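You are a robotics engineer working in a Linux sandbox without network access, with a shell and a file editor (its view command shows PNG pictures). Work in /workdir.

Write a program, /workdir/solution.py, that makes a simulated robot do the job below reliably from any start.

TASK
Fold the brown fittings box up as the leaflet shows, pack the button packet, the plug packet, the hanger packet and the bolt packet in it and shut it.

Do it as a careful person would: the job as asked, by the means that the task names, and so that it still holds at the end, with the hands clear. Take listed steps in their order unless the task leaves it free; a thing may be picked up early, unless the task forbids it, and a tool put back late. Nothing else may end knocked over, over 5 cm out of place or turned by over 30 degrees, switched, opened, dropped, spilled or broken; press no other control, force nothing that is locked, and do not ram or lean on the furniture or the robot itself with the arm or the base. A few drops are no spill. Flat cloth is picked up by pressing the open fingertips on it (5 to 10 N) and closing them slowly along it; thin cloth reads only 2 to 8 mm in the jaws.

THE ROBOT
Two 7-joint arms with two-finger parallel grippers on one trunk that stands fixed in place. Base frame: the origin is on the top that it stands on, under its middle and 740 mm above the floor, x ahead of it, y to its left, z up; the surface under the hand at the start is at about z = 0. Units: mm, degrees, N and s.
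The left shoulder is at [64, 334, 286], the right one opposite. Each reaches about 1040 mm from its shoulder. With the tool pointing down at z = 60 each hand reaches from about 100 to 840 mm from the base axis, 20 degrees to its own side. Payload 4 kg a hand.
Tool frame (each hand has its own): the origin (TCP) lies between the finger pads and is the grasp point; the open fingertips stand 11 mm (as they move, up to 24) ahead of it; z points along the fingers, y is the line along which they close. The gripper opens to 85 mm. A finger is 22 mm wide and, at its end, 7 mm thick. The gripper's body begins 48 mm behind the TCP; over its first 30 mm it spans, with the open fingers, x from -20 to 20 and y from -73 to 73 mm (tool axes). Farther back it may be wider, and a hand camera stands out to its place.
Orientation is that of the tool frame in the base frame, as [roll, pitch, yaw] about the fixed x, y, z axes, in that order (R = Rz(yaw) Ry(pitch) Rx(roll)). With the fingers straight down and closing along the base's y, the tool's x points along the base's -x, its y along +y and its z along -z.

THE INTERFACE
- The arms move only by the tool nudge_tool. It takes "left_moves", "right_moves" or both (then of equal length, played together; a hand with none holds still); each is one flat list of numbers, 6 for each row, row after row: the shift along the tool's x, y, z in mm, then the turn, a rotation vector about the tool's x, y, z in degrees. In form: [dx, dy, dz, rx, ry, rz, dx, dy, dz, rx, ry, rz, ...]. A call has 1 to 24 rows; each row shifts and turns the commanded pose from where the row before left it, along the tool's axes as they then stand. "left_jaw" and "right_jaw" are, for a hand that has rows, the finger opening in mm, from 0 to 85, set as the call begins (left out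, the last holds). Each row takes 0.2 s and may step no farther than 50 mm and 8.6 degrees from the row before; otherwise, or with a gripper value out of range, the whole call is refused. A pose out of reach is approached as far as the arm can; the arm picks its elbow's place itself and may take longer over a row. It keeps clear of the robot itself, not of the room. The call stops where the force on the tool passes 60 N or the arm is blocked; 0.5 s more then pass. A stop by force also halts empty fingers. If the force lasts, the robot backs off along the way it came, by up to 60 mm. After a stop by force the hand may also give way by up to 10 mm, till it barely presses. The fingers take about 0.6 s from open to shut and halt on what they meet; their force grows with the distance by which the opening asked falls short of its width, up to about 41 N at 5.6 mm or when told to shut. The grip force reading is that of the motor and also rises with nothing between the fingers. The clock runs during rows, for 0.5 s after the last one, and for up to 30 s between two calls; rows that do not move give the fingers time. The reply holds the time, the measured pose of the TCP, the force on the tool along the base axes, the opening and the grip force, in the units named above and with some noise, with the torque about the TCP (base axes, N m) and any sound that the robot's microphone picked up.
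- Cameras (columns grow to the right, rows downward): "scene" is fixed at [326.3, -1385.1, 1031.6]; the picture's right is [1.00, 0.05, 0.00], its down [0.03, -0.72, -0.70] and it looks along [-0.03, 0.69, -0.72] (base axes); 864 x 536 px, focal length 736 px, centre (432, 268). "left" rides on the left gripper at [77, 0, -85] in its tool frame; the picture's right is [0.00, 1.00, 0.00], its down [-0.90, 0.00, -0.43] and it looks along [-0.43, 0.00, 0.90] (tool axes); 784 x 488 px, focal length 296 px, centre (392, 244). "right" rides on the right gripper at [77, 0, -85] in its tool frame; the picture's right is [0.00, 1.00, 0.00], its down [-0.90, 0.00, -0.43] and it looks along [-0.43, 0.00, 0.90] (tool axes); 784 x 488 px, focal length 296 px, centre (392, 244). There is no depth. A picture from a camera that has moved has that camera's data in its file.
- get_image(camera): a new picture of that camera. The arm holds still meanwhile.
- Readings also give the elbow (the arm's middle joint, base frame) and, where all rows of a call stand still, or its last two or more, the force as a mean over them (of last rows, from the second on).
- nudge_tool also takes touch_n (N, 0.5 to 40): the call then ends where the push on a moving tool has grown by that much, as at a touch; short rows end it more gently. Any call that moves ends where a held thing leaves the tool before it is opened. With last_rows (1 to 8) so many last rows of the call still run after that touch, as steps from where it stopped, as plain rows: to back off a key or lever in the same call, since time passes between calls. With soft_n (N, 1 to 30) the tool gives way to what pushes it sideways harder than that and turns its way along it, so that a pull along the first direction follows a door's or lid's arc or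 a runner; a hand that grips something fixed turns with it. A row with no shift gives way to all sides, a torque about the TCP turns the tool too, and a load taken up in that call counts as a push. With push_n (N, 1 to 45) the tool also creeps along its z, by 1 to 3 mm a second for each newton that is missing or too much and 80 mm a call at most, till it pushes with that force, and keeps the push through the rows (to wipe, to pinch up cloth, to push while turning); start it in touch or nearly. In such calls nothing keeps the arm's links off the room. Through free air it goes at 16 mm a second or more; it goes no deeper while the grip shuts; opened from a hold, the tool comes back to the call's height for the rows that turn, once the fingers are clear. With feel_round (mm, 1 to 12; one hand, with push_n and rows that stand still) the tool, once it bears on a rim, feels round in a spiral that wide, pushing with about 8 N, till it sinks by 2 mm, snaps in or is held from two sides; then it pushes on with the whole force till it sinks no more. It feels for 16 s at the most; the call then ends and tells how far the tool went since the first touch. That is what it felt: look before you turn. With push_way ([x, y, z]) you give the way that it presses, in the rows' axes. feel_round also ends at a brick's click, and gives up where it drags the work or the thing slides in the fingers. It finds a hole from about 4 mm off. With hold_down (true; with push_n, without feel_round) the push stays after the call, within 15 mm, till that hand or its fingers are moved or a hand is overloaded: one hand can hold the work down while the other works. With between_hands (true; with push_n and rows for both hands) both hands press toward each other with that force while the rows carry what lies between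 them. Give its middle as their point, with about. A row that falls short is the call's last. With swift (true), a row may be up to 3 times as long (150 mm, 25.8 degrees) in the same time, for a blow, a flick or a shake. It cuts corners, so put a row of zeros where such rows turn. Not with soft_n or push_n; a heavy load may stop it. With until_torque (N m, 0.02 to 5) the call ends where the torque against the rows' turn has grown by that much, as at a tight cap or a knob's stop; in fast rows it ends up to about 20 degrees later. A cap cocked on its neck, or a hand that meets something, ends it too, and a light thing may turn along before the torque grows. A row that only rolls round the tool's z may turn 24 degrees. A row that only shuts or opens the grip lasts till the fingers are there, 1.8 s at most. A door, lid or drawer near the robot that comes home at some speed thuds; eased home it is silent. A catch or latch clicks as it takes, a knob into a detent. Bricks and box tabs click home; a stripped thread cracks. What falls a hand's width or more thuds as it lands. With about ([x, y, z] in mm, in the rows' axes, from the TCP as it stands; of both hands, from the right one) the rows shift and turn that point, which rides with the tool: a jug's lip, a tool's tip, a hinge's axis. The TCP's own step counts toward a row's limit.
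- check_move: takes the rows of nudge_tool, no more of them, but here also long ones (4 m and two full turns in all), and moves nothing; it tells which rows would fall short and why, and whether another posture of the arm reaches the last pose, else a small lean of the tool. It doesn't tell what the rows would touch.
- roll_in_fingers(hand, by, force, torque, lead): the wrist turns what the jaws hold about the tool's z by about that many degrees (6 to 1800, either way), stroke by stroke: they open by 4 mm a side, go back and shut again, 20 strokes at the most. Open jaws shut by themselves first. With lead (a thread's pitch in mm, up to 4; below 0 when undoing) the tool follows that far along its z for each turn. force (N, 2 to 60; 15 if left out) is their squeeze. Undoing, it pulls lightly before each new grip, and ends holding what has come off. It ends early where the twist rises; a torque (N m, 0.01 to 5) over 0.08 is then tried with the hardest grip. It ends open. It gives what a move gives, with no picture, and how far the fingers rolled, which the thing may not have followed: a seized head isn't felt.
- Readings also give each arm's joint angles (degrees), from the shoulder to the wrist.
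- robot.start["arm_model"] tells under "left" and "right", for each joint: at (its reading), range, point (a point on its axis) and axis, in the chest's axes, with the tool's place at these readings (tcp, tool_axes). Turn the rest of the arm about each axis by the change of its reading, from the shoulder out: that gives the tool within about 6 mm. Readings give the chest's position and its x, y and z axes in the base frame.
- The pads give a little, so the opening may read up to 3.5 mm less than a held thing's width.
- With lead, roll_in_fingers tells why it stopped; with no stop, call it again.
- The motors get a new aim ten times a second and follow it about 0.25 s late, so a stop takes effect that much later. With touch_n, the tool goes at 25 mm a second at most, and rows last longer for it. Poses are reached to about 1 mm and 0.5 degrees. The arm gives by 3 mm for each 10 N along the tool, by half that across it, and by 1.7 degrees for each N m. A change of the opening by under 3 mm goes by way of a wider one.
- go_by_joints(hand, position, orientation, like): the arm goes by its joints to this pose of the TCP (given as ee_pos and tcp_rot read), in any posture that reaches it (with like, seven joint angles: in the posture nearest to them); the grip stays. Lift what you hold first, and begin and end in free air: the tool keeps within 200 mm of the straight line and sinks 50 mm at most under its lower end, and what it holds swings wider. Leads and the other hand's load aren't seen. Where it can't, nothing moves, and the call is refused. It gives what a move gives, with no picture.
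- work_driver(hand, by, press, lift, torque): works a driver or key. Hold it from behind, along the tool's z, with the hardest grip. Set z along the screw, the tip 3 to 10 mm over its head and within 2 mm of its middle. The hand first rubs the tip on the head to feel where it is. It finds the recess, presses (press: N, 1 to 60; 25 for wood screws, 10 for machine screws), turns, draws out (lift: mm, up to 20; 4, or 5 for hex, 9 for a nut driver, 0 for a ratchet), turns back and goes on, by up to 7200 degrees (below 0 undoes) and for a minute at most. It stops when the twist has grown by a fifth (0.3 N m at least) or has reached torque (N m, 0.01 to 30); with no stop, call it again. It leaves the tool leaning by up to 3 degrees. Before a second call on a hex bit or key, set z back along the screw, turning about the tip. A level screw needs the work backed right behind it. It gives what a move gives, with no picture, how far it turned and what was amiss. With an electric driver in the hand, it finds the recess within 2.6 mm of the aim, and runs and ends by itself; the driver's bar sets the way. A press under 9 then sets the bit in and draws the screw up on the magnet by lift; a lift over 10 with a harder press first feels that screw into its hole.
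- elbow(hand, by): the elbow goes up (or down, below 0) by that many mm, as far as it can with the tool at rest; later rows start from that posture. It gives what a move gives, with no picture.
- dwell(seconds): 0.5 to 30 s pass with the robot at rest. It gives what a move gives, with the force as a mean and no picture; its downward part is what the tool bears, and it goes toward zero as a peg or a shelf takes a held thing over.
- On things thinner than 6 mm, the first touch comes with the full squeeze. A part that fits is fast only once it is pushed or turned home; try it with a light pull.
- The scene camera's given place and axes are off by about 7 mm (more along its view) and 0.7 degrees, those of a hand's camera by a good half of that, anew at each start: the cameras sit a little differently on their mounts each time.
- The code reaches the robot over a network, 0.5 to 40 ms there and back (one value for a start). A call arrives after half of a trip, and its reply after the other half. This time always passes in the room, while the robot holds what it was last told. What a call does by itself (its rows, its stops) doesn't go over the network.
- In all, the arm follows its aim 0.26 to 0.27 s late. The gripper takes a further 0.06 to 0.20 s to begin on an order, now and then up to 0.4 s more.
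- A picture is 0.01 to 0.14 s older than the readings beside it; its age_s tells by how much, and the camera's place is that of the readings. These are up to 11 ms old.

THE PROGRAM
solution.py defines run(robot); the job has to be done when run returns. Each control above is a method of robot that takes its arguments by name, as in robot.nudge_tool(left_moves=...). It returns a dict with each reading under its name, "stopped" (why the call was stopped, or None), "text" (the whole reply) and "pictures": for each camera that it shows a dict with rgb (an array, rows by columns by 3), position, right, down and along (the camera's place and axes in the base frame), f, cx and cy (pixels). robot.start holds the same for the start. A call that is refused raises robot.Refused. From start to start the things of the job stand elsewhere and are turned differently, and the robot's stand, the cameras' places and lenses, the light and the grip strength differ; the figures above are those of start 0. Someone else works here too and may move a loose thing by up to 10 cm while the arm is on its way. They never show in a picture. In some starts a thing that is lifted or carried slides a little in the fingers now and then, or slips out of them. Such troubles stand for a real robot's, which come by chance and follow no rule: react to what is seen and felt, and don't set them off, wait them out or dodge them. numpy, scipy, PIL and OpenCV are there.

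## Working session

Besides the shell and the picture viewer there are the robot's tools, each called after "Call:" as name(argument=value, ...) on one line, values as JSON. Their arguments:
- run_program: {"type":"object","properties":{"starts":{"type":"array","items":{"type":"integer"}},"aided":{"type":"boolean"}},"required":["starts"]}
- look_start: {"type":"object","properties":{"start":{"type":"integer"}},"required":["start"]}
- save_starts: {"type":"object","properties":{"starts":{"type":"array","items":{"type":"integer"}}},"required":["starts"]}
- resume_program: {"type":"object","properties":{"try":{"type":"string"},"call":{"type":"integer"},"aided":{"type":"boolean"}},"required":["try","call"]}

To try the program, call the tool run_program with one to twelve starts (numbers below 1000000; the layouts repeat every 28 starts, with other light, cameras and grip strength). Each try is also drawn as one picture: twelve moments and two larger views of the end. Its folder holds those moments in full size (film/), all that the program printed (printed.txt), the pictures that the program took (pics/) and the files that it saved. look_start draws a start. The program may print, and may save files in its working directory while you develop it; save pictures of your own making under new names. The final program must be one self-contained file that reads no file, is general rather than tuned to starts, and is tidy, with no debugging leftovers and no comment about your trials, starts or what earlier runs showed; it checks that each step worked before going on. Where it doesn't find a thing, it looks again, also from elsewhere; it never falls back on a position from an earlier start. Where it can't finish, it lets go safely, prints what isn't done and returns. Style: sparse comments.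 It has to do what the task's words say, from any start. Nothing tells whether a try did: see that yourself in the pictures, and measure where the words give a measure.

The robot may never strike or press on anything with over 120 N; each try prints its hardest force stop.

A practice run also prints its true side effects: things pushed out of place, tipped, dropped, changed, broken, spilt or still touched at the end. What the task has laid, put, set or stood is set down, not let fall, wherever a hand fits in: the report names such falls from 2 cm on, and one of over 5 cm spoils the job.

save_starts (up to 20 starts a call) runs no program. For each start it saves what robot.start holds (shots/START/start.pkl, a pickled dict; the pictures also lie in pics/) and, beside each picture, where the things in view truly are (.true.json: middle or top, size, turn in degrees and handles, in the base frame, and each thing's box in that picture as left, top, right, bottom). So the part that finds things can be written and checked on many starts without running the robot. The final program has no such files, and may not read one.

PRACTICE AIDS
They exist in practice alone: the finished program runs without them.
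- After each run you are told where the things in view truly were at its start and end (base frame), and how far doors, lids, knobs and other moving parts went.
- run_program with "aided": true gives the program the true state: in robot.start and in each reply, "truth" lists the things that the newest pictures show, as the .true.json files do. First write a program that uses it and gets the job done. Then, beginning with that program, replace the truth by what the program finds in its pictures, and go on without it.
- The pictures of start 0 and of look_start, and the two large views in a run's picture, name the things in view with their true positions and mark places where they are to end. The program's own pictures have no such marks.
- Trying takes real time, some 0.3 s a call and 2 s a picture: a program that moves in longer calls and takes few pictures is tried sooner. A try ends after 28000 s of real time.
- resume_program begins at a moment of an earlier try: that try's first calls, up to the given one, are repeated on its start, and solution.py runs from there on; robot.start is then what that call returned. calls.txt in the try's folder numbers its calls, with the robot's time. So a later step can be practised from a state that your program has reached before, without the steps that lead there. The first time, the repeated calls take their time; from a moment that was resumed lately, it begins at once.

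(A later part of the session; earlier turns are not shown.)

```bash
cd /workdir; ls; wc -l src/*.py; cat build
```

```text
build
crop
dev
exp
film
fk
last
lg
pics
runs
shots
sm
solution.py
src
start0
summ.py
  249 src/a_geom.py
  128 src/b_box.py
  289 src/c_vision.py
  225 src/d_arms.py
  445 src/e_ways.py
  222 src/f_plan.py
  469 src/g_job.py
 2027 total
#!/usr/bin/env python3
# build [final] [until=name] [fails=n] [state=RUN:CALL]
import sys,glob,re
a=dict((x.split('=')+[1])[:2] for x in sys.argv[1:])
s=''.join(open(f).read() for f in sorted(glob.glob('/workdir/src/[a-y]_*.py')))
if 'final' in a: s=''.join(l for l in s.splitlines(True) if not l.lstrip().startswith('note('))
else:
    st,c=None,0
    if 'state' in a:
        r,c=a['state'].split(':'); st=open(glob.glob(f'/workdir/runs/{r}/state{c}.pkl')[0],'rb').read()
    s+=f"\n\nUNTIL={a.get('until')!r}; MAXFAIL={a.get('fails',4)}; CALL0={c}; STATE={st!r}\n"+open('/workdir/dev/tail.py').read()
compile(s,'s','exec'); open('/workdir/solution.py','w').write(s); print(len(s.splitlines()),'lines')
```

```bash
cd /workdir; cat src/g_*.py
```

```text
# ---------------------------------------------------------------- the job

Grasp = namedtuple("Grasp", "score hand jaw width poses")


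class Job:
    def __init__(self, robot):
        self.rig = Rig(robot)
        self.arms = {hand: Arm(self.rig, hand) for hand in HANDS}
        self.done, self.packets, self.owners, self.holding = frozenset(), {}, {}, {}
        self.room = self.place = self.planner = None
        self.barred, self.tried_spots = set(), []

    @property
    def shape(self):
        return shape_after(self.done)

    # -------- looking

    def survey(self):
        """Looks all round from above the furniture, and finds the table, the leaflet, the blank and the packets."""
        spots, views = {}, [View(*item, self.rig.mounts) for item in self.rig.reply["pictures"].items()]
        for hand, arm in self.arms.items():
            T, foot = arm.measured(), SHOULDER[hand] * (1, 1, 0)
            out = vec(min(T[0, 3], 310), T[1, 3], 0) - foot
            spots[hand] = foot + unit(out) * np.clip(norm(out), 250, 450) + Z * 420, atan(out[1], out[0])
            arm.move(raised(T, 350 - T[2, 3]), pose(spots[hand][0], T[:3, :3]), step=45)
        for rolls in ((-135, -45, 45, 135), (165, 90, 0, -90)):
            for roll in rolls:
                for hand, arm in self.arms.items():
                    arm.jump(pointing(*spots[hand], roll=roll))
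                views += self.rig.look(*HANDS)
            views += self.rig.look("scene")
            table_score, table = find_table(views)
            leaflet_score, leaflet, table = find_leaflet(views, table)
            note("room", table_score, table, leaflet_score, leaflet)
            if table_score > 0.1 and leaflet_score > 0.45:
                break
        else:
            raise Failed("the table and the leaflet weren't both found")
        self.room = Room(table, leaflet)
        for camera in CAMERAS:
            self.rig.mounts.white[camera] = table_white([view for view in views if view.camera == camera], self.room)
        fit = self.find_box(views[3:])
        self.rig.mounts.offsets, self.rig.mounts.certainty = fit.offsets, fit.certainty
        for name in PACKETS:
            self.find_packet(name, views[3:])
        self.planner = Planner(self.room, self.place)

    def lookouts(self, *spots):
        """Views of these spots from one side after another."""
        for toward, spot in product((0, 90, 270, 180, 45, 315), spots):
            tip = vec(spot[0] + 110 * cos(toward), spot[1] + 110 * sin(toward), 220)
            options = [(self.room.margin(hand, T[None], [np.eye(4)], 85)[0], hand, T) for hand in HANDS
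                       for T in (pointing(tip, toward, lean) for lean in (0, 15, -15))]
            margin, hand, T = max(options, key=lambda option: min(option[0], 30))
            if margin > 10:
                self.travel(self.arms[hand], T)
                yield self.rig.look(hand, "scene")

    def find_box(self, views):
        """Finds the box wherever it is now."""
        spots = [self.room.table if self.place is None else self.place]
        for more in chain([[]], self.lookouts(*spots)):
            views = views + more
            guesses = [self.place, find_card(views, self.shape, self.room)[1]]
            fits = [fit_card(views, self.shape, guess, (25, 12, 6, 3)) for guess in guesses if guess is not None]
            fit = max(fits, key=lambda fit: fit.share - 0.25 * self.turned_round(fit), default=None)
            note("find_box", [(f.place, f.doubt, f.share) for f in fits], fit=fit)
            if fit and fit.share > 0.4 and fit.doubt < 1.5:
                self.place = fit.place
                return fit
        raise Failed("the box wasn't found")

    def turned_round(self, fit):
        return self.place is not None and abs(wrap(fit.place[2] - self.place[2])) > 70

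    def check_box(self, *cameras):
        """Corrects the box's place, which must be about right."""
        views = self.rig.look(*cameras)
        fit = fit_card(views, self.shape, self.place, (12, 6, 3))
        note("check_box", fit.place - self.place, fit=fit, job=self, views=views)
        change = norm((fit.place - self.place) * (1, 1, 3))
        if change > 14 or fit.share < 0.2 + change / 70:
            raise Failed("the box isn't where it was")
        self.place = fit.place
        return views

    def find_packet(self, name, views, *spots):
        spots += (*(sighting.place for sighting in self.packets.values()), self.place)
        for more in chain([views], self.lookouts(*spots)):
            sighting = min((find_packet(view, name, self.room) for view in more), key=lambda found: found.error)
            note("packet", name, sighting)
            if sighting.error < 6:
                self.packets[name] = sighting
                return
        raise Failed(f"the {name} packet wasn't found")

    # -------- getting about

    def travel(self, arm, T, make_room=True):
        other, into_box = self.arms[OTHER[arm.hand]], inv(planar((0, 0, 0) if self.place is None else self.place))
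        loaded = arm.width() > arm.jaw + 10

        def gap(posture):
            height = (posture.centres[..., 2] - posture.radii).min(-1) - 62
            over_table = self.room.on_table(posture.T[..., :3, 3]) + (-20 if loaded else np.inf)
            return np.min([height, over_table, self.room.gap(posture), posture.gap(other.posture()),
                           self.shape.gap(apply(into_box, posture.centres), posture.radii)], 0)

        if norm(difference(arm.aim, T)) < 0.5:
            return
        make_room = make_room and other.hand not in self.holding
        if Posture(arm.hand, T, 85 * make_room).gap(other.posture()) > (10 if make_room else -5):
            for refused in range(5):
                route = next(islice(arm.routes(T, gap), refused, None), None)
                if route is None:
                    break
                with suppress(Refused):
                    for via in route:
                        arm.jump(via)
                    return
                note("refused", arm.hand, len(route), arm.reading("joint angles"), Posture(arm.hand, via).joints, other.reading("joint angles"))
        if not make_room:
            raise NoWay(f"the {arm.hand} arm found no way")
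        self.rest(other, [arm.measured(), T])
        self.travel(arm, T, False)

    def rest(self, arm, poses):
        """Takes an arm as far as the room allows from the other's way through these poses."""
        hand, joints = arm.hand, Posture(OTHER[arm.hand], np.array(poses)).joints
        passing = forward(OTHER[hand], np.linspace(joints[:-1], joints[1:], 2 + 8 // len(poses)).reshape(-1, 7))
        rests = np.array([pointing(SHOULDER[hand] + vec(far * cos(a), far * sin(a), high), a)
                          for a in np.arange(-60, 161, 10) * MIRROR[hand] for far in (270, 370) for high in (120, -100)]
                         + [pointing(SHOULDER[hand] + vec(170 * cos(a), 170 * sin(a), 200), a)
                            for a in np.arange(-150, 1, 10) * MIRROR[hand]])
        apart = Posture(hand, rests[:, None], 85).gap(Posture(OTHER[hand], passing[None], 85)).min(1)
        scores = np.minimum(apart, 130) - 0.02 * norm(rests[:, :3, 3] - arm.measured()[:3, 3], axis=1)
        scores[self.room.margin(hand, rests, [np.eye(4)], 85) < 12] = -np.inf
        while scores.max() > -np.inf:
            T = rests[scores.argmax()]
            with suppress(NoWay):
                return self.travel(arm, T, False)
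            scores[norm((rests - T)[:, :2, 3], axis=1) < 170] = -np.inf

    def keep_apart(self, arm, poses, least=50):
        other = self.arms[OTHER[arm.hand]]
        if Posture(arm.hand, np.array(poses), 85).gap(other.posture()).min() < least:
            self.rest(other, [arm.measured(), *poses])

    def hover(self, arm, frame, way):
        arm.grip(min(arm.jaw, way.jaw))
        self.travel(arm, frame @ way.poses[0])
        arm.frame = frame
        arm.settle(way.jaw)

    def approach(self, arm, way):
        """Brings a hand to where a way begins, checking the box's place from there."""
        self.hover(arm, planar(self.place), way)
        self.check_box(arm.hand, *self.holding, "scene")
        arm.frame = planar(self.place)
        arm.move(way.poses[0])

    def take_hold(self, arm, hold):
        self.approach(arm, hold)
        self.holding[arm.hand] = hold
        hold.perform(arm)

    def release(self, arm):
        self.keep_apart(arm, [raised(arm.measured(), 100)], 5)
        self.holding.pop(arm.hand).release(arm)

    def let_go(self):
        """Takes both hands up and off the work."""
        for arm in sorted(self.arms.values(), key=lambda arm: arm.hand in self.holding):
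            with suppress(Failed):
                arm.frame, T = np.eye(4), arm.measured()
                if arm.jaw < arm.width() - 1:
                    arm.grip(min(arm.width() + 16, 85))
                if T[2, 3] < HOVER + 15:
                    arm.move(raised(arm.aim, HOVER + 30 - T[2, 3]), step=10)
        self.holding.clear()

    # -------- moving the box

    def carry(self, move):
        arm, grasp = self.arms[move.hand], move.grasp
        self.keep_apart(arm, [planar(self.place) @ grasp.poses[0], *planar(move.path) @ grasp.poses[1]])
        self.take_hold(arm, grasp)
        path = self.planner.path(self.done, self.place, move)
        turned = np.cumsum(np.abs(np.diff(path[:, 2]))) // 30
        for part in np.unique(turned):
            places = path[1:][turned == part]
            arm.move(*inv(arm.frame) @ planar(places) @ grasp.poses[1])
            self.place, arm.frame = places[-1], planar(places[-1])
            note("  carried", self.place, arm.reading("joint angles"), arm=arm)
            grasp.check(arm)
            arm.raise_elbow()
        self.release(arm)

    def drag(self, move):
        """Draws the flat blank along under the fingertips, which slip on it by about a third."""
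        for _ in range(14):
            path = self.planner.path(self.done, self.place, move) * (1, 1, 0)
            if norm(path[-1] - path[0]) < 6:
                return
            shift = next(end - path[0] for k, end in reversed(list(enumerate(path))) if k == 1 or (
                norm(end - path[0]) < 130 and segment_distance(path[:k], path[0], end).max() < 6))
            frames = planar(self.place + np.outer((-0.24, 0.5, 1.24), shift))
            margin, hand, press = max(
                ((self.room.margin(hand, frames, press.poses, 0).min(), hand, press)
                 for press, hand in product(DRAGS, HANDS)), key=lambda it: min(it[0], 25) - it[2].lean / 8)
            if margin <= 0:
                raise Failed("no hand can reach to drag the blank")
            arm = self.arms[hand]
            self.keep_apart(arm, frames @ press.poses[1])
            self.hover(arm, frames[0], press)
            press.drag(arm, 1.48 * shift @ frames[0, :3, :3])
            self.place = self.place + shift
            note("dragged", hand, press.lean, shift, self.place)
            self.find_box(self.rig.look(hand, "scene"))

    # -------- the packets

    def packet_grasp(self, name, hand, skews, rolls):
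        place, size = self.packets[name][1:]
        others = [apply(planar(other.place), outline(block(other.size, 0)[[0, 2, 6, 4], :2], 6)[0] + Z * other.size[2])
                  for key, other in self.packets.items() if key != name]
        tree, best = cKDTree(np.vstack(others + [-Z * 1000])), Grasp(0, *[None] * 4)
        for skew, roll, spare in product(skews, rolls, (26, 12)):
            width = size[0 if roll % 180 else 1]
            jaw = min(width + spare, 85)
            T = pointing(Z * max(6, 3 + 11 * abs(sin(skew))), roll, skew, jaw=width)
            posture, poses = Posture(hand, planar(place) @ T, jaw), [raised(T, HOVER), T]
            near = min((tree.query(posture.centres)[0] - posture.radii).min(),
                       self.shape.gap(apply(inv(planar(self.place)), posture.centres), posture.radii))
            score = min(self.room.margin(hand, planar([place]), poses, jaw)[0], 3 * (near + 3),
                        AMPLE - abs(skew) / 10 - (26 - jaw + width) / 3)
            if score > best.score:
                best = Grasp(score, hand, jaw, width, poses)
        return best

    def packing_grasp(self, name, hand=None):
        return self.packet_grasp(name, hand or self.owners[name], (0,), (0, 180))

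    def any_grasp(self, name, hand=None):
        return self.packet_grasp(name, hand or self.owners[name], (0, 14, -14, 28, -28, 42, -42), (0, 180, 90, 270))

    def share_out(self):
        """Decides which hand sees to which packet: all to one hand if that is about as easy."""
        ease = {hand: {name: self.any_grasp(name, hand).score + min(self.packing_grasp(name, hand).score, 10)
                       for name in self.packets} for hand in HANDS}
        main = max(HANDS, key=lambda hand: sum(ease[hand].values()))
        self.owners = {name: main if ease[main][name] > ease[OTHER[main]][name] / 2 else OTHER[main]
                       for name in self.packets}
        self.done = self.done.union(PACKING) - {("pack", hand) for hand in self.owners.values()}

    def aim_at_packet(self, name, choose):
        """Hovers over a packet till it is seen to lie where the hand will close."""
        for _ in range(4):
            grasp, expected = choose(name), self.packets[name]
            if not grasp.hand:
                raise Failed(f"there is no room to grip the {name} packet")
            arm = self.arms[grasp.hand]
            self.keep_apart(arm, planar(expected.place) @ np.array(grasp.poses))
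            self.hover(arm, planar(expected.place), grasp)
            self.find_packet(name, self.rig.look(arm.hand), expected.place)
            off = self.packets[name].place - expected.place
            off[2] = wrap(2 * off[2]) / 2
            if norm(off) < 9 and norm(arm.measured()[:3, 3] - (arm.frame @ grasp.poses[0])[:3, 3]) < 9:
                arm.frame = planar(expected.place + off)
                return arm, grasp
        raise Failed(f"the {name} packet wasn't seen clearly")

    def shift_packet(self, name, arm, grasp, target, into_box=False):
        """Picks a packet up and sets it down with its frame at target."""
        def held():
            return abs(arm.width() - grasp.width) < 8

        def set_down():
            with suppress(Failed):
                arm.land(grasp.poses[1])
            note("  put", name, arm=arm)
            kept = held()
            arm.grip(min(grasp.width + 10, 85))
            arm.move(raised(arm.here(), 40), grasp.poses[0])
            return kept

        arm.move(raised(grasp.poses[1], 70))
        arm.lower(grasp.poses[1])
        arm.grip(0)
        note("  picked", name, arm=arm)
        if not held():
            raise Failed(f"the {name} packet isn't between the fingers")
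        try:
            arm.move(grasp.poses[0], step=20)
            self.travel(arm, target @ grasp.poses[0])
            if into_box and held():
                target = inv(planar(self.place)) @ target
                self.check_box(arm.hand, "scene")
                target = planar(self.place) @ target
        except Failed:
            if held():
                self.travel(arm, arm.frame @ grasp.poses[0])
                set_down()
            raise
        arm.frame = target
        arm.move(grasp.poses[0])
        if not (held() and set_down()):
            raise Failed(f"the {name} packet slipped")
        self.packets[name] = self.packets[name]._replace(place=place_of(target))

    def swept_gap(self, actions):
        """Gives a function for the distance of points from the table area that the actions need."""
        free, corner, cell = np.ones((500, 560), np.uint8), vec(-1000, -1400), 5
        for done, place, action in actions:
            points, places = shape_after(done).shadow, [place]
            if isinstance(action, Move):
                places += list(action.path)
            else:
                points = np.vstack([points, step_for(action).trodden])
            for spots in apply(planar(places), points):
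                cv2.fillConvexPoly(free, cv2.convexHull(np.int32((spots[:, 1::-1] - corner[::-1]) / cell + 0.5)), 0)
        distance = ndimage.distance_transform_edt(free) * cell
        return lambda points: distance[tuple(np.int32((points[:, :2] - corner) / cell + 0.5).T)]

    def free_spot(self, name, grasp, actions):
        """A place for a packet, out of the way of as many of the actions as can be, and how many those are."""
        places = vec(*product(range(-400, 900, 20), range(-1000, 1001, 20), range(0, 360, 60)))
        places = places[(self.room.on_table(places) > 60) & (self.room.furniture_gap(places * (1, 1, 0)) > 60)]
        poses = grasp.poses + [pointing(Z * z) for z in (6, HOVER)]
        taken = self.tried_spots + [other.place for key, other in self.packets.items() if key != name]
        apart = [norm((places - spot)[:, :2], axis=1) - 75 for spot in taken]
        room = np.min([self.room.margin(grasp.hand, planar(places), poses, 85), *apart], 0)
        far = norm((places - self.packets[name].place)[:, :2], axis=1)
        for count in range(len(actions), 0, -1):
            scores = np.minimum(room, self.swept_gap(actions[:count])(places) - 55)
            if scores.max() > 12:
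                return count, places[np.where(scores > 12, np.minimum(scores, 35) - 0.04 * far, -np.inf).argmax()]
        return 0, None

    def park(self, name, actions):
        grasps = [self.any_grasp(name, hand) for hand in (self.owners[name], OTHER[self.owners[name]])]
        hand = max(grasps, key=lambda grasp: grasp.score > 0 and self.free_spot(name, grasp, actions)[0]).hand
        arm, grasp = self.aim_at_packet(name, partial(self.any_grasp, hand=hand))
        count, place = self.free_spot(name, grasp, actions)
        if not count:
            raise Failed(f"there is no free spot for the {name} packet")
        note("park", name, hand, grasp.score, place, grasp.score, len(actions) - count)
        self.keep_apart(arm, planar(place) @ np.array(grasp.poses))
        self.tried_spots.append(place)
        self.shift_packet(name, arm, grasp, planar(place))
        self.tried_spots.pop()

    def in_box(self, name):
        corners = apply(inv(planar(self.place)) @ planar(self.packets[name].place), block(self.packets[name].size, 0))
        return (np.abs(corners[:, :2]) < (SIDE_X + 5, END_Y + 2)).all()

    def in_the_way(self, actions):
        """The packets which the first action comes near and which can't stay where they are."""
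        first, later = self.swept_gap(actions[:1]), self.swept_gap(actions)
        waiting = []
        for name, (_, place, size) in self.packets.items():
            corners = apply(planar(place), block(size, 0))
            soon = first(corners).min() < 70 or actions[0][2] == ("pack", self.owners[name])
            if soon and (later(corners).min() < 18 or self.packing_grasp(name).score < 5):
                waiting.append(name)
        return waiting

    def pack(self, hand):
        while names := [name for name in self.packets if self.owners[name] == hand]:
            name = max(names, key=lambda name: self.packing_grasp(name).score)
            arm, grasp = self.aim_at_packet(name, self.packing_grasp)
            slots = raised(planar(self.place) @ planar([(*SLOTS[name], yaw) for yaw in (0, 180)]), CARD)
            slot = slots[self.room.margin(arm.hand, slots, grasp.poses, 48).argmax()]
            self.keep_apart(arm, slot @ np.array(grasp.poses))
            self.shift_packet(name, arm, grasp, slot, into_box=True)
            del self.packets[name]
        if not self.packets:
            self.check_packed()

    def check_packed(self):
        views = next(self.lookouts(self.place))
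        for name in PACKETS:
            self.find_packet(name, views)
            if self.in_box(name):
                del self.packets[name]
        if self.packets:
            raise Failed("not all packets are in the box")

    # -------- the steps

    def fold(self, name, hand, way, hold):
        arm, other = self.arms[hand], self.arms[OTHER[hand]]
        note("  with", hand, getattr(getattr(way, "pad", 0), "skew", ""), "hold", hold.lean, hold.poses[1][:2, 3], "at", self.place)
        self.keep_apart(other, planar(self.place) @ np.array(hold.poses))
        self.take_hold(other, hold)
        self.approach(arm, way)
        if name == "lid":
            self.done |= {"lid crease"}
            way.perform(arm, other, hold)
            vacated = sprung_lids()
        else:
            way.perform(arm)
            vacated = [] if name in ("front", "back") else [points_on(name, self.shape.poses)]
        self.release(other)
        views, after = self.rig.look(hand, "scene") if vacated else [], shape_after(self.done | {name})
        if any(shows_card(views, points, after, planar(self.place)) for points in vacated):
            raise Failed("the panel didn't stay folded")

    def advance(self):
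        """Plans the rest of the job and does the first thing in that plan."""
        self.share_out()
        choices = {name: best_options(self.room, name, planar([self.place]), 1, self.barred)[1][0]
                   for name in next_steps(self.done)}
        actions = self.planner.plan(self.done, self.place, [name for name in choices if choices[name]])
        action, waiting = actions[0][2], self.in_the_way(actions)
        if waiting:
            return self.park(max(waiting, key=lambda name: self.any_grasp(name).score), actions)
        note("==", action if not isinstance(action, Move) else (action.hand, action.target), job=self)
        try:
            if isinstance(action, Move):
                (self.carry if action.grasp else self.drag)(action)
                self.barred.clear()
            elif action in PACKING:
                self.pack(action[1])
            else:
                self.fold(action, *choices[action])
                self.done |= {action}
        except Failed as failure:
            self.planner.discourage(action, self.place)
            if isinstance(failure, NoWay) and not isinstance(action, Move):
                self.barred.add(choices[action])
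            raise

    def finish(self):
        self.survey()
        lost, failures = False, 0
        for _ in range(100):
            try:
                if lost:
                    self.find_box(self.rig.look(*CAMERAS))
                    views = self.rig.look(*CAMERAS)
                    for name in self.packets:
                        self.find_packet(name, views, self.packets[name].place)
                lost = False
                self.advance()
            except Failed as failure:
                note("FAILED", failure, trace=True)
                lost, failures = True, failures + 1
                if failures > 24:
                    raise
                print(f"Trying again: {failure}")
                self.let_go()
            if not next_steps(self.done):
                return
        raise Failed("the job took too many steps")


def run(robot):
    job = Job(robot)
    note("start", job=job)
    try:
        job.finish()
    except Failed as failure:
        left = [name for name in sum(PHASES, []) if name not in job.done]
        print(f"Not finished: {failure}. Steps not done: {left}")
    finally:
        job.let_go()
```

```bash
cd /workdir; cat src/a_*.py src/d_*.py
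```

```text
"""Fold the fittings box, pack the four packets and shut it.

Box frame: origin under the middle of the base, y toward the lid, z up. Units: mm, degrees, N.
Poses are 4x4 matrices.
"""
from collections import Counter, namedtuple
from contextlib import suppress
from functools import cache, cached_property, partial
from itertools import chain, islice, product

import cv2
import numpy as np
from numpy.linalg import inv, norm
from scipy import ndimage
from scipy.sparse.csgraph import connected_components
from scipy.spatial import cKDTree
from scipy.spatial.transform import Rotation

HANDS = ("left", "right")
OTHER = {"left": "right", "right": "left"}
MIRROR = {"left": 1, "right": -1}
X, Y, Z = np.eye(3)


class Failed(Exception):
    """A step did not work."""


class Refused(Failed):
    """The robot would not make a move."""


class NoWay(Failed):
    """No clear route leads to a pose."""


# ---------------------------------------------------------------- geometry

def vec(*values):
    return np.array(values, float)


def cos(angle):
    return np.cos(np.radians(angle))


def sin(angle):
    return np.sin(np.radians(angle))


def atan(y, x):
    return np.degrees(np.arctan2(y, x))


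def corner_angle(a, b, opposite):
    return np.degrees(np.arccos((a ** 2 + b ** 2 - opposite ** 2) / (2 * a * b)))


def wrap(angle):
    return (angle + 180) % 360 - 180


def unit(v):
    return v / np.maximum(norm(v, axis=-1, keepdims=True), 1e-9)


def dot(a, b):
    return np.einsum("...i,...i->...", a, b)


def pose(position, axes=np.eye(3)):
    T = np.eye(4)
    T[:3, :3], T[:3, 3] = axes, position
    return T


def turn(axis, angle, about=(0, 0, 0)):
    R = Rotation.from_rotvec(np.multiply(axis, angle), degrees=True).as_matrix()
    return pose(about - R @ about, R)


def tool(position, z, y):
    return pose(position, np.column_stack([np.cross(y, z), y, z]))


def planar(place):
    """Poses on the table for places (x, y, yaw)."""
    place = np.asarray(place, float)
    T = np.zeros(place.shape[:-1] + (4, 4)) + np.eye(4)
    c, s = cos(place[..., 2]), sin(place[..., 2])
    T[..., 0, 0], T[..., 0, 1], T[..., 1, 0], T[..., 1, 1] = c, -s, s, c
    T[..., :2, 3] = place[..., :2]
    return T


def place_of(T):
    return vec(T[0, 3], T[1, 3], atan(T[1, 0], T[0, 0]))


def apply(T, points):
    return np.atleast_2d(points) @ np.swapaxes(T[..., :3, :3], -1, -2) + T[..., None, :3, 3]


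def raised(T, height):
    return pose(Z * height) @ T


def difference(A, B):
    """Shift and rotation vector from pose A to pose B, in the axes of A."""
    D = inv(A) @ B
    return D[:3, 3], Rotation.from_matrix(D[:3, :3]).as_rotvec(degrees=True)


def stepped(A, shift, rotation):
    return A @ pose(shift) @ turn(rotation, 1)


def outline(corners, spacing):
    """Points along a closed polygon, and their outward normals."""
    corners = np.asarray(corners, float)
    following = np.roll(corners, -1, 0)
    sense = np.sign((corners[:, 0] * following[:, 1] - corners[:, 1] * following[:, 0]).sum())
    points, normals = [], []
    for a, b in zip(corners, following):
        n = max(1, round(norm(b - a) / spacing))
        points += [vec(*(a + (b - a) * (k + 0.5) / n), 0) for k in range(n)]
        normals += [sense * unit(vec(b[1] - a[1], a[0] - b[0], 0))] * n
    return np.array(points), np.array(normals)


def rectangle(x0, x1, y0, y1):
    return [(x0, y0), (x1, y0), (x1, y1), (x0, y1)]


def at_height(corners, z):
    return np.column_stack([corners, np.full(len(corners), float(z))])


def segment_distance(points, a, b):
    along = np.clip(dot(points - a, b - a) / dot(b - a, b - a), 0, 1)
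    off = points - a - along[..., None] * (b - a)
    return np.sqrt(dot(off, off))


# ---------------------------------------------------------------- the robot's build

UPPER_ARM, FOREARM, WRIST = 420.8, 314.3, 309.5
SHOULDER = {hand: vec(60, 330 * MIRROR[hand], 285.8) for hand in HANDS}
TRUNK = [(vec(60, 330, 0), vec(60, 330, 290), 50), (vec(60, -330, 0), vec(60, -330, 290), 50),
         (vec(0, 0, 0), vec(0, 0, 50), 48), (vec(-95, 0, 90), vec(45, 0, 80), 38),
         (vec(0, 0, 90), vec(-240, 0, 990), 20)]


def tip_length(jaw):
    """How far the fingertips stand ahead of the TCP."""
    return np.sqrt(57.5 ** 2 - (jaw / 2 - 5.7) ** 2) - 33


@cache
def hand_spheres(jaw):
    """Spheres (x, y, z, radius) that fill a hand, the four of the fingertips first."""
    tip = tip_length(jaw)
    paired = [(0, jaw / 2, tip - 12, 12), (0, jaw / 2 + 2, tip - 30, 13), (0, 14 + 0.47 * jaw, -28, 19),
              (0, 30 + 0.3 * jaw, -48, 19), (0, 45 + 0.13 * jaw, -70, 20), (0, 30, -92, 24), (62, 24, -157, 27)]
    single = [(0, 0, -55, 22), (-44, 0, -103, 26), (80, 0, -102, 26), (0, 0, -112, 40), (0, 0, -155, 45),
              (0, 0, -205, 43), (0, 0, -255, 46), (0, 0, -WRIST, 54)]
    return np.array([(x, y * s, z, r) for x, y, z, r in paired for s in (1, -1)] + single)


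class Posture:
    """An arm, elbow up, at one tool pose or at an array of them."""

    def __init__(self, hand, T, jaw=0):
        self.hand, self.T, self.spheres = hand, T, hand_spheres(round(jaw))
        self.radii = self.spheres[:, 3]
        self.wrist = T[..., :3, 3] - WRIST * T[..., :3, 2]
        d = self.wrist - SHOULDER[hand]
        self.span, self.radius = norm(d, axis=-1), norm(d[..., :2], axis=-1)
        span = np.clip(self.span, 120, UPPER_ARM + FOREARM - 0.1)
        self.pitch = atan(self.radius, d[..., 2]) - corner_angle(UPPER_ARM, span, FOREARM)
        self.bend, self.out = 180 - corner_angle(UPPER_ARM, FOREARM, span), unit(d * vec(1, 1, 0))
        upper = self.out * sin(self.pitch)[..., None] + Z * cos(self.pitch)[..., None]
        self.elbow = SHOULDER[hand] + UPPER_ARM * upper

    @property
    def reach(self):
        return norm(self.T[..., :2, 3] - SHOULDER[self.hand][:2], axis=-1)

    @cached_property
    def centres(self):
        return apply(self.T, self.spheres[:, :3])

    @cached_property
    def joints(self):
        ez, ey, m = unit(self.wrist - self.elbow), np.cross(Z, self.out), MIRROR[self.hand]
        x, y, z = (self.T[..., :3, k] for k in range(3))
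        return np.stack([-m * atan(self.out[..., 1], self.out[..., 0]), self.pitch, 0 * self.pitch, self.bend,
                         m * atan(dot(ey, z), dot(np.cross(ey, ez), z)),
                         np.degrees(np.arccos(np.clip(dot(ez, z), -1, 1))), m * atan(-dot(ez, y), dot(ez, x))], -1)

    def limb_spheres(self):
        shoulder, elbow, wrist = SHOULDER[self.hand], self.elbow[..., None, :], self.wrist[..., None, :]
        upper = shoulder + (elbow - shoulder) * vec(0.45, 0.65, 0.85, 1)[:, None]
        fore = elbow + (wrist - elbow) * vec(0.25, 0.5, 0.75)[:, None]
        return np.concatenate([upper, fore], -2), vec(50, 50, 55, 65, 50, 45, 45)

    def range_margin(self):
        """Room left to the ends of the arm's reach and joints, a degree counting as 3 mm.

        The wrist has to stay bent inward: rows that take it through straight throw the elbow sideways."""
        q = np.abs(self.joints)
        return np.min([self.span - 250, 728 - self.span, self.radius - 150, 3 * (165 - q[..., 0]),
                       3 * (113 - q[..., 5]), 3 * (q[..., 5] * (cos(q[..., 4]) + 0.25) - 13),
                       3 * (168 - q[..., 6])], 0)

    def gap(self, other):
        """Clearance from the other arm."""
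        apart = self.centres[..., :, None, :] - other.centres[..., None, :, :]
        hands = (np.sqrt(dot(apart, apart)) - self.radii[:, None] - other.radii).min((-1, -2))
        return np.minimum(hands, self.limb_gap(other))

    def limb_gap(self, other):
        gaps = []
        for a, b in ((self, other), (other, self)):
            centres, radii = a.limb_spheres()
            knots = [SHOULDER[b.hand], b.elbow, b.wrist, b.wrist + 200 * b.T[..., :3, 2]]
            for p, q in zip(knots, knots[1:]):
                gaps.append((segment_distance(centres, p[..., None, :], q[..., None, :]) - radii).min(-1) - 62)
        return np.min(gaps, 0)


def forward(hand, joints):
    """Tool poses for rows of joint angles."""
    q, m = joints.T, MIRROR[hand]
    upper = Rotation.from_euler("ZY", np.column_stack([-m * q[0], q[1]]), degrees=True)
    fore = upper * Rotation.from_euler("ZY", np.column_stack([m * q[2], q[3]]), degrees=True)
    end = fore * Rotation.from_euler("ZYZ", np.column_stack([m * q[4], q[5], m * q[6] + 180]), degrees=True)
    T = np.tile(np.eye(4), (len(joints), 1, 1))
    T[:, :3, :3] = end.as_matrix()
    T[:, :3, 3] = SHOULDER[hand] + upper.apply(Z * UPPER_ARM) + fore.apply(Z * FOREARM) + end.apply(Z * WRIST)
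    return T


def pointing(tip, toward=0, lean=0, roll=0, jaw=0):
    """Fingertips at tip, the hand leaning toward an azimuth, its camera that way turned on by roll."""
    down = tool(Z * tip_length(jaw), -Z, -Y)
    return pose(tip) @ turn(Z, toward) @ turn(Y, lean) @ turn(Z, roll) @ down


# ---------------------------------------------------------------- moving

ENOUGH = 20


class Room:
    """The fixed things: the table (its y toward the wall), the walls, the leaflet and the robot's trunk."""
    CORNER, VOXEL = vec(-1000, -1400, 0), 15

    def __init__(self, table, leaflet):
        self.table, self.leaflet = table, leaflet
        layer = np.moveaxis(np.mgrid[:150, :188, :1], 0, -1) * self.VOXEL + self.CORNER
        solid = TRUNK + [(shoulder * (1, 1, 0), shoulder + Z * UPPER_ARM, 67) for shoulder in SHOULDER.values()]
        self.field = np.dstack([np.minimum(self.furniture_gap(layer + Z * z), self.trunk_gap(layer + Z * z, solid))
                                for z in range(0, 900, self.VOXEL)])

    @staticmethod
    def local(place, points):
        x, y = points[..., 0] - place[0], points[..., 1] - place[1]
        return x * cos(place[2]) + y * sin(place[2]), y * cos(place[2]) - x * sin(place[2])

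    @staticmethod
    def trunk_gap(points, parts=TRUNK):
        return np.min([segment_distance(points, a, b) - radius for a, b, radius in parts], 0) - 4

    def on_table(self, points):
        x, y = self.local(self.table, points)
        return np.minimum(TABLE_SIZE[0] / 2 - np.abs(x), TABLE_SIZE[1] / 2 - np.abs(y))

    def furniture_gap(self, points):
        x, y = self.local(self.leaflet, points)
        z = points[..., 2]
        side = np.abs(x) - 210
        profile = np.maximum(np.maximum(y - 96, z - 265), z * sin(30) - (y + 96) * cos(30))
        leaflet = np.where((side > 0) & (profile > 0), np.hypot(side, profile), np.maximum(side, profile))
        x, y = self.local(self.table, points)
        return np.min([leaflet - 12, TABLE_SIZE[1] / 2 - 10 - y, TABLE_SIZE[0] / 2 + 260 - np.abs(x)], 0)

    def gap(self, posture):
        voxels = np.moveaxis((posture.centres - self.CORNER) / self.VOXEL, -1, 0)
        hand = ndimage.map_coordinates(self.field, voxels, order=1, mode="nearest") - posture.radii
        centres, radii = posture.limb_spheres()
        limbs = np.minimum(self.furniture_gap(centres), self.trunk_gap(centres, TRUNK[-1:])) - radii
        return np.minimum(hand.min(-1), limbs.min(-1))

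    def margin(self, hand, frames, poses, jaw):
        """For each frame, the least room to spare at any of the poses given in it; below 0 there is none."""
        margin = np.full(len(frames), 99.0)
        for tip in apply(np.array(poses), hand_spheres(jaw)[:2, :3]).reshape(-1, 3):
            if (frames[:, 2] @ (*tip, 1) < 20).any():
                margin = np.minimum(margin, self.on_table(apply(frames, tip)[:, 0]) - 12)
        for measure, T in product((Posture.range_margin, self.gap), poses):
            alive = margin > 0
            if alive.any():
                margin[alive] = np.minimum(margin[alive], measure(Posture(hand, frames[alive] @ T, jaw)))
        return margin


class Rig:
    """The link to the robot."""

    def __init__(self, robot):
        self.robot, self.reply, self.clicks, self.mounts = robot, robot.start, 0, Mounts()

    def call(self, control, **arguments):
        try:
            self.reply = getattr(self.robot, control)(**arguments)
        except self.robot.Refused as refusal:
            raise Refused(f"the robot refused a move: {refusal}") from refusal
        self.clicks += str(self.reply.get("heard")).count("click")

    def look(self, *cameras):
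        return [View(camera, self.robot.get_image(camera=camera)["pictures"][camera], self.mounts)
                for camera in cameras]

    def play(self, paths, **options):
        """Takes each arm along its path, a pose to a row. Tells whether a touch ended it."""
        first, restarts = 0, 0
        while first < max(map(len, paths.values())):
            arguments = {}
            for arm, path in paths.items():
                arguments.update(arm.order(path[first:first + 24]))
            self.call("nudge_tool", **arguments, **options)
            stopped = self.reply["stopped"] or next((key for key in self.reply if "out of reach" in key), None)
            if not stopped:
                first += 24
                continue
            for arm in paths:
                arm.aim = arm.measured()
            if "as much as was asked" in stopped:
                return True
            restarts += 1
            if "left the tool" not in stopped or restarts > 5 or any(arm.width() < 1 for arm in paths):
                raise Failed(stopped)
            first += int(stopped.split("row ")[1].split()[0]) - 1 if "in row" in stopped else 24
        return False


class Arm:
    """One arm. Poses and forces are in self.frame, except for aim and measured."""

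    def __init__(self, rig, hand):
        self.rig, self.hand, self.frame = rig, hand, np.eye(4)
        self.aim, self.jaw, self.ordered_jaw = self.measured(), 85, 85
        self.idle, self.push_way, self.random = np.zeros(3), None, np.random.default_rng(0)

    def reading(self, name):
        return np.array(self.rig.reply[f"{self.hand}_{name}"], float)

    def measured(self):
        axes = Rotation.from_euler("xyz", self.reading("tcp_rot"), degrees=True).as_matrix()
        return pose(self.reading("ee_pos"), axes)

    def here(self):
        return inv(self.frame) @ self.measured()

    def posture(self):
        return Posture(self.hand, self.measured(), np.clip(self.width(), 0, 85))

    def width(self):
        return float(self.reading("gripper_width"))

    def force(self):
        return (self.reading("contact_force") - self.idle) @ self.frame[:3, :3]

    def order(self, path):
        rows = []
        for T in path:
            shift, rotation = np.round(difference(self.aim, T), 1)
            self.aim = stepped(self.aim, shift, rotation)
            rows += shift.tolist() + rotation.tolist()
        arguments = {f"{self.hand}_moves": rows}
        if self.jaw != self.ordered_jaw:
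            arguments[f"{self.hand}_jaw"] = self.ordered_jaw = float(self.jaw)
        return arguments

    def move(self, *poses, step=30, swing=7, rest=0, jaw=None, **options):
        self.jaw = self.jaw if jaw is None else jaw
        path = [self.aim]
        for T in poses:
            start = path[-1]
            shift, rotation = difference(start, self.frame @ T)
            count = max(1, int(np.ceil(max(norm(shift) / step, norm(rotation) / swing))))
            path += [stepped(start, shift * k / count, rotation * k / count) for k in range(1, count + 1)]
        return self.rig.play({self: path[1:] + path[-1:] * rest}, **options)

    def grip(self, jaw):
        if jaw != self.jaw:
            self.move(rest=1, jaw=jaw)

    def settle(self, jaw):
        """Sets the opening and zeroes the force, in free air."""
        self.move(rest=3, jaw=jaw)
        self.idle = self.reading("contact_force")

    def dwell(self, seconds):
        self.rig.call("dwell", seconds=seconds)

    def lower(self, T):
        if self.move(T, touch_n=6):
            raise Failed(f"something was in the {self.hand} hand's way")

    def land(self, T):
        """Goes down till it touches near T. Gives the height above T."""
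        self.lower(raised(T, 7))
        if not self.move(raised(T, -8), step=3, touch_n=3):
            raise Failed(f"the {self.hand} hand met nothing to bear on")
        return self.here()[2, 3] - T[2, 3]

    def raise_elbow(self):
        sunk = self.posture().elbow[2] - self.reading("elbow")[2]
        if sunk > 5:
            self.rig.call("elbow", hand=self.hand, by=float(sunk + 20))
            note("  elbow", sunk, self.reading("joint angles"))

    def jump(self, T):
        """Goes by the joints to a pose in the base frame."""
        angles = Rotation.from_matrix(T[:3, :3]).as_euler("xyz", degrees=True)
        self.rig.call("go_by_joints", hand=self.hand, position=T[:3, 3].tolist(), orientation=angles.tolist(),
                      like=Posture(self.hand, T).joints.tolist())
        self.aim = T
        if self.rig.reply["stopped"]:
            self.aim = self.measured()
            raise Failed(self.rig.reply["stopped"])

    def routes(self, T, gap):
        """Lists of poses by which the joints can take the tool to T, given a posture's clearance."""
        start, goal = self.reading("joint angles"), Posture(self.hand, T).joints
        jaw = np.clip(self.width(), 0, 85)
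        needed = np.minimum(gap(Posture(self.hand, forward(self.hand, vec(start, goal)), jaw)) - 3, ENOUGH)
        share = np.linspace(0, 1, 25)

        def clear(a, b, first, last):
            joints = a[..., None, :] + (b - a)[..., None, :] * share[:, None]
            poses = forward(self.hand, joints.reshape(-1, 7))
            spots = poses[:, :3, 3].reshape(-1, len(share), 3)
            near, far = spots[:, :1], spots[:, -1:]
            least = np.minimum(first + norm(spots - near, axis=2) / 20, last + norm(spots - far, axis=2) / 20)
            good = gap(Posture(self.hand, poses, jaw)).reshape(least.shape) > np.minimum(least, ENOUGH)
            good &= segment_distance(spots, near, far + 0.01) < 185
            return (good & (spots[..., 2] > np.minimum(near, far)[..., 2] - 40)).all(1)

        if clear(start, goal, *needed)[0]:
            yield [T]
        trees, random = [[[start]], [[goal]]], self.random
        for _ in range(30):
            nodes = np.array([trail[-1] for trail in min(trees, key=len)])
            joints = np.vstack([random.choice(nodes, 90), start + (goal - start) * random.random((60, 1))])
            joints += random.normal(0, random.uniform(5, 45, (150, 1)), (150, 7)) * (0.7, 0.7, 0, 1, 1, 1, 1.5)
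            vias = Posture(self.hand, forward(self.hand, joints), jaw)
            joints = vias.joints[(vias.range_margin() > 5) & (gap(vias) > ENOUGH)]
            reached = [{}, {}]
            for tree, found, least in zip(trees, reached, needed):
                nodes = np.array([trail[-1] for trail in tree])
                nearest = norm(joints[:, None] - nodes, axis=2).argmin(1)
                first = np.where(nearest, ENOUGH, least)[:, None]
                for k in np.flatnonzero(clear(nodes[nearest], joints, first, ENOUGH)):
                    found[k] = tree[nearest[k]] + [joints[k]]
                tree += found.values()
            trails = [np.array(reached[0][k] + reached[1][k][-2::-1]) for k in reached[0] if k in reached[1]]
            if trails:
                trail = min(trails, key=lambda trail: norm(np.diff(trail, axis=0), axis=1).sum())
                yield [*forward(self.hand, trail[1:-1]), T]
```

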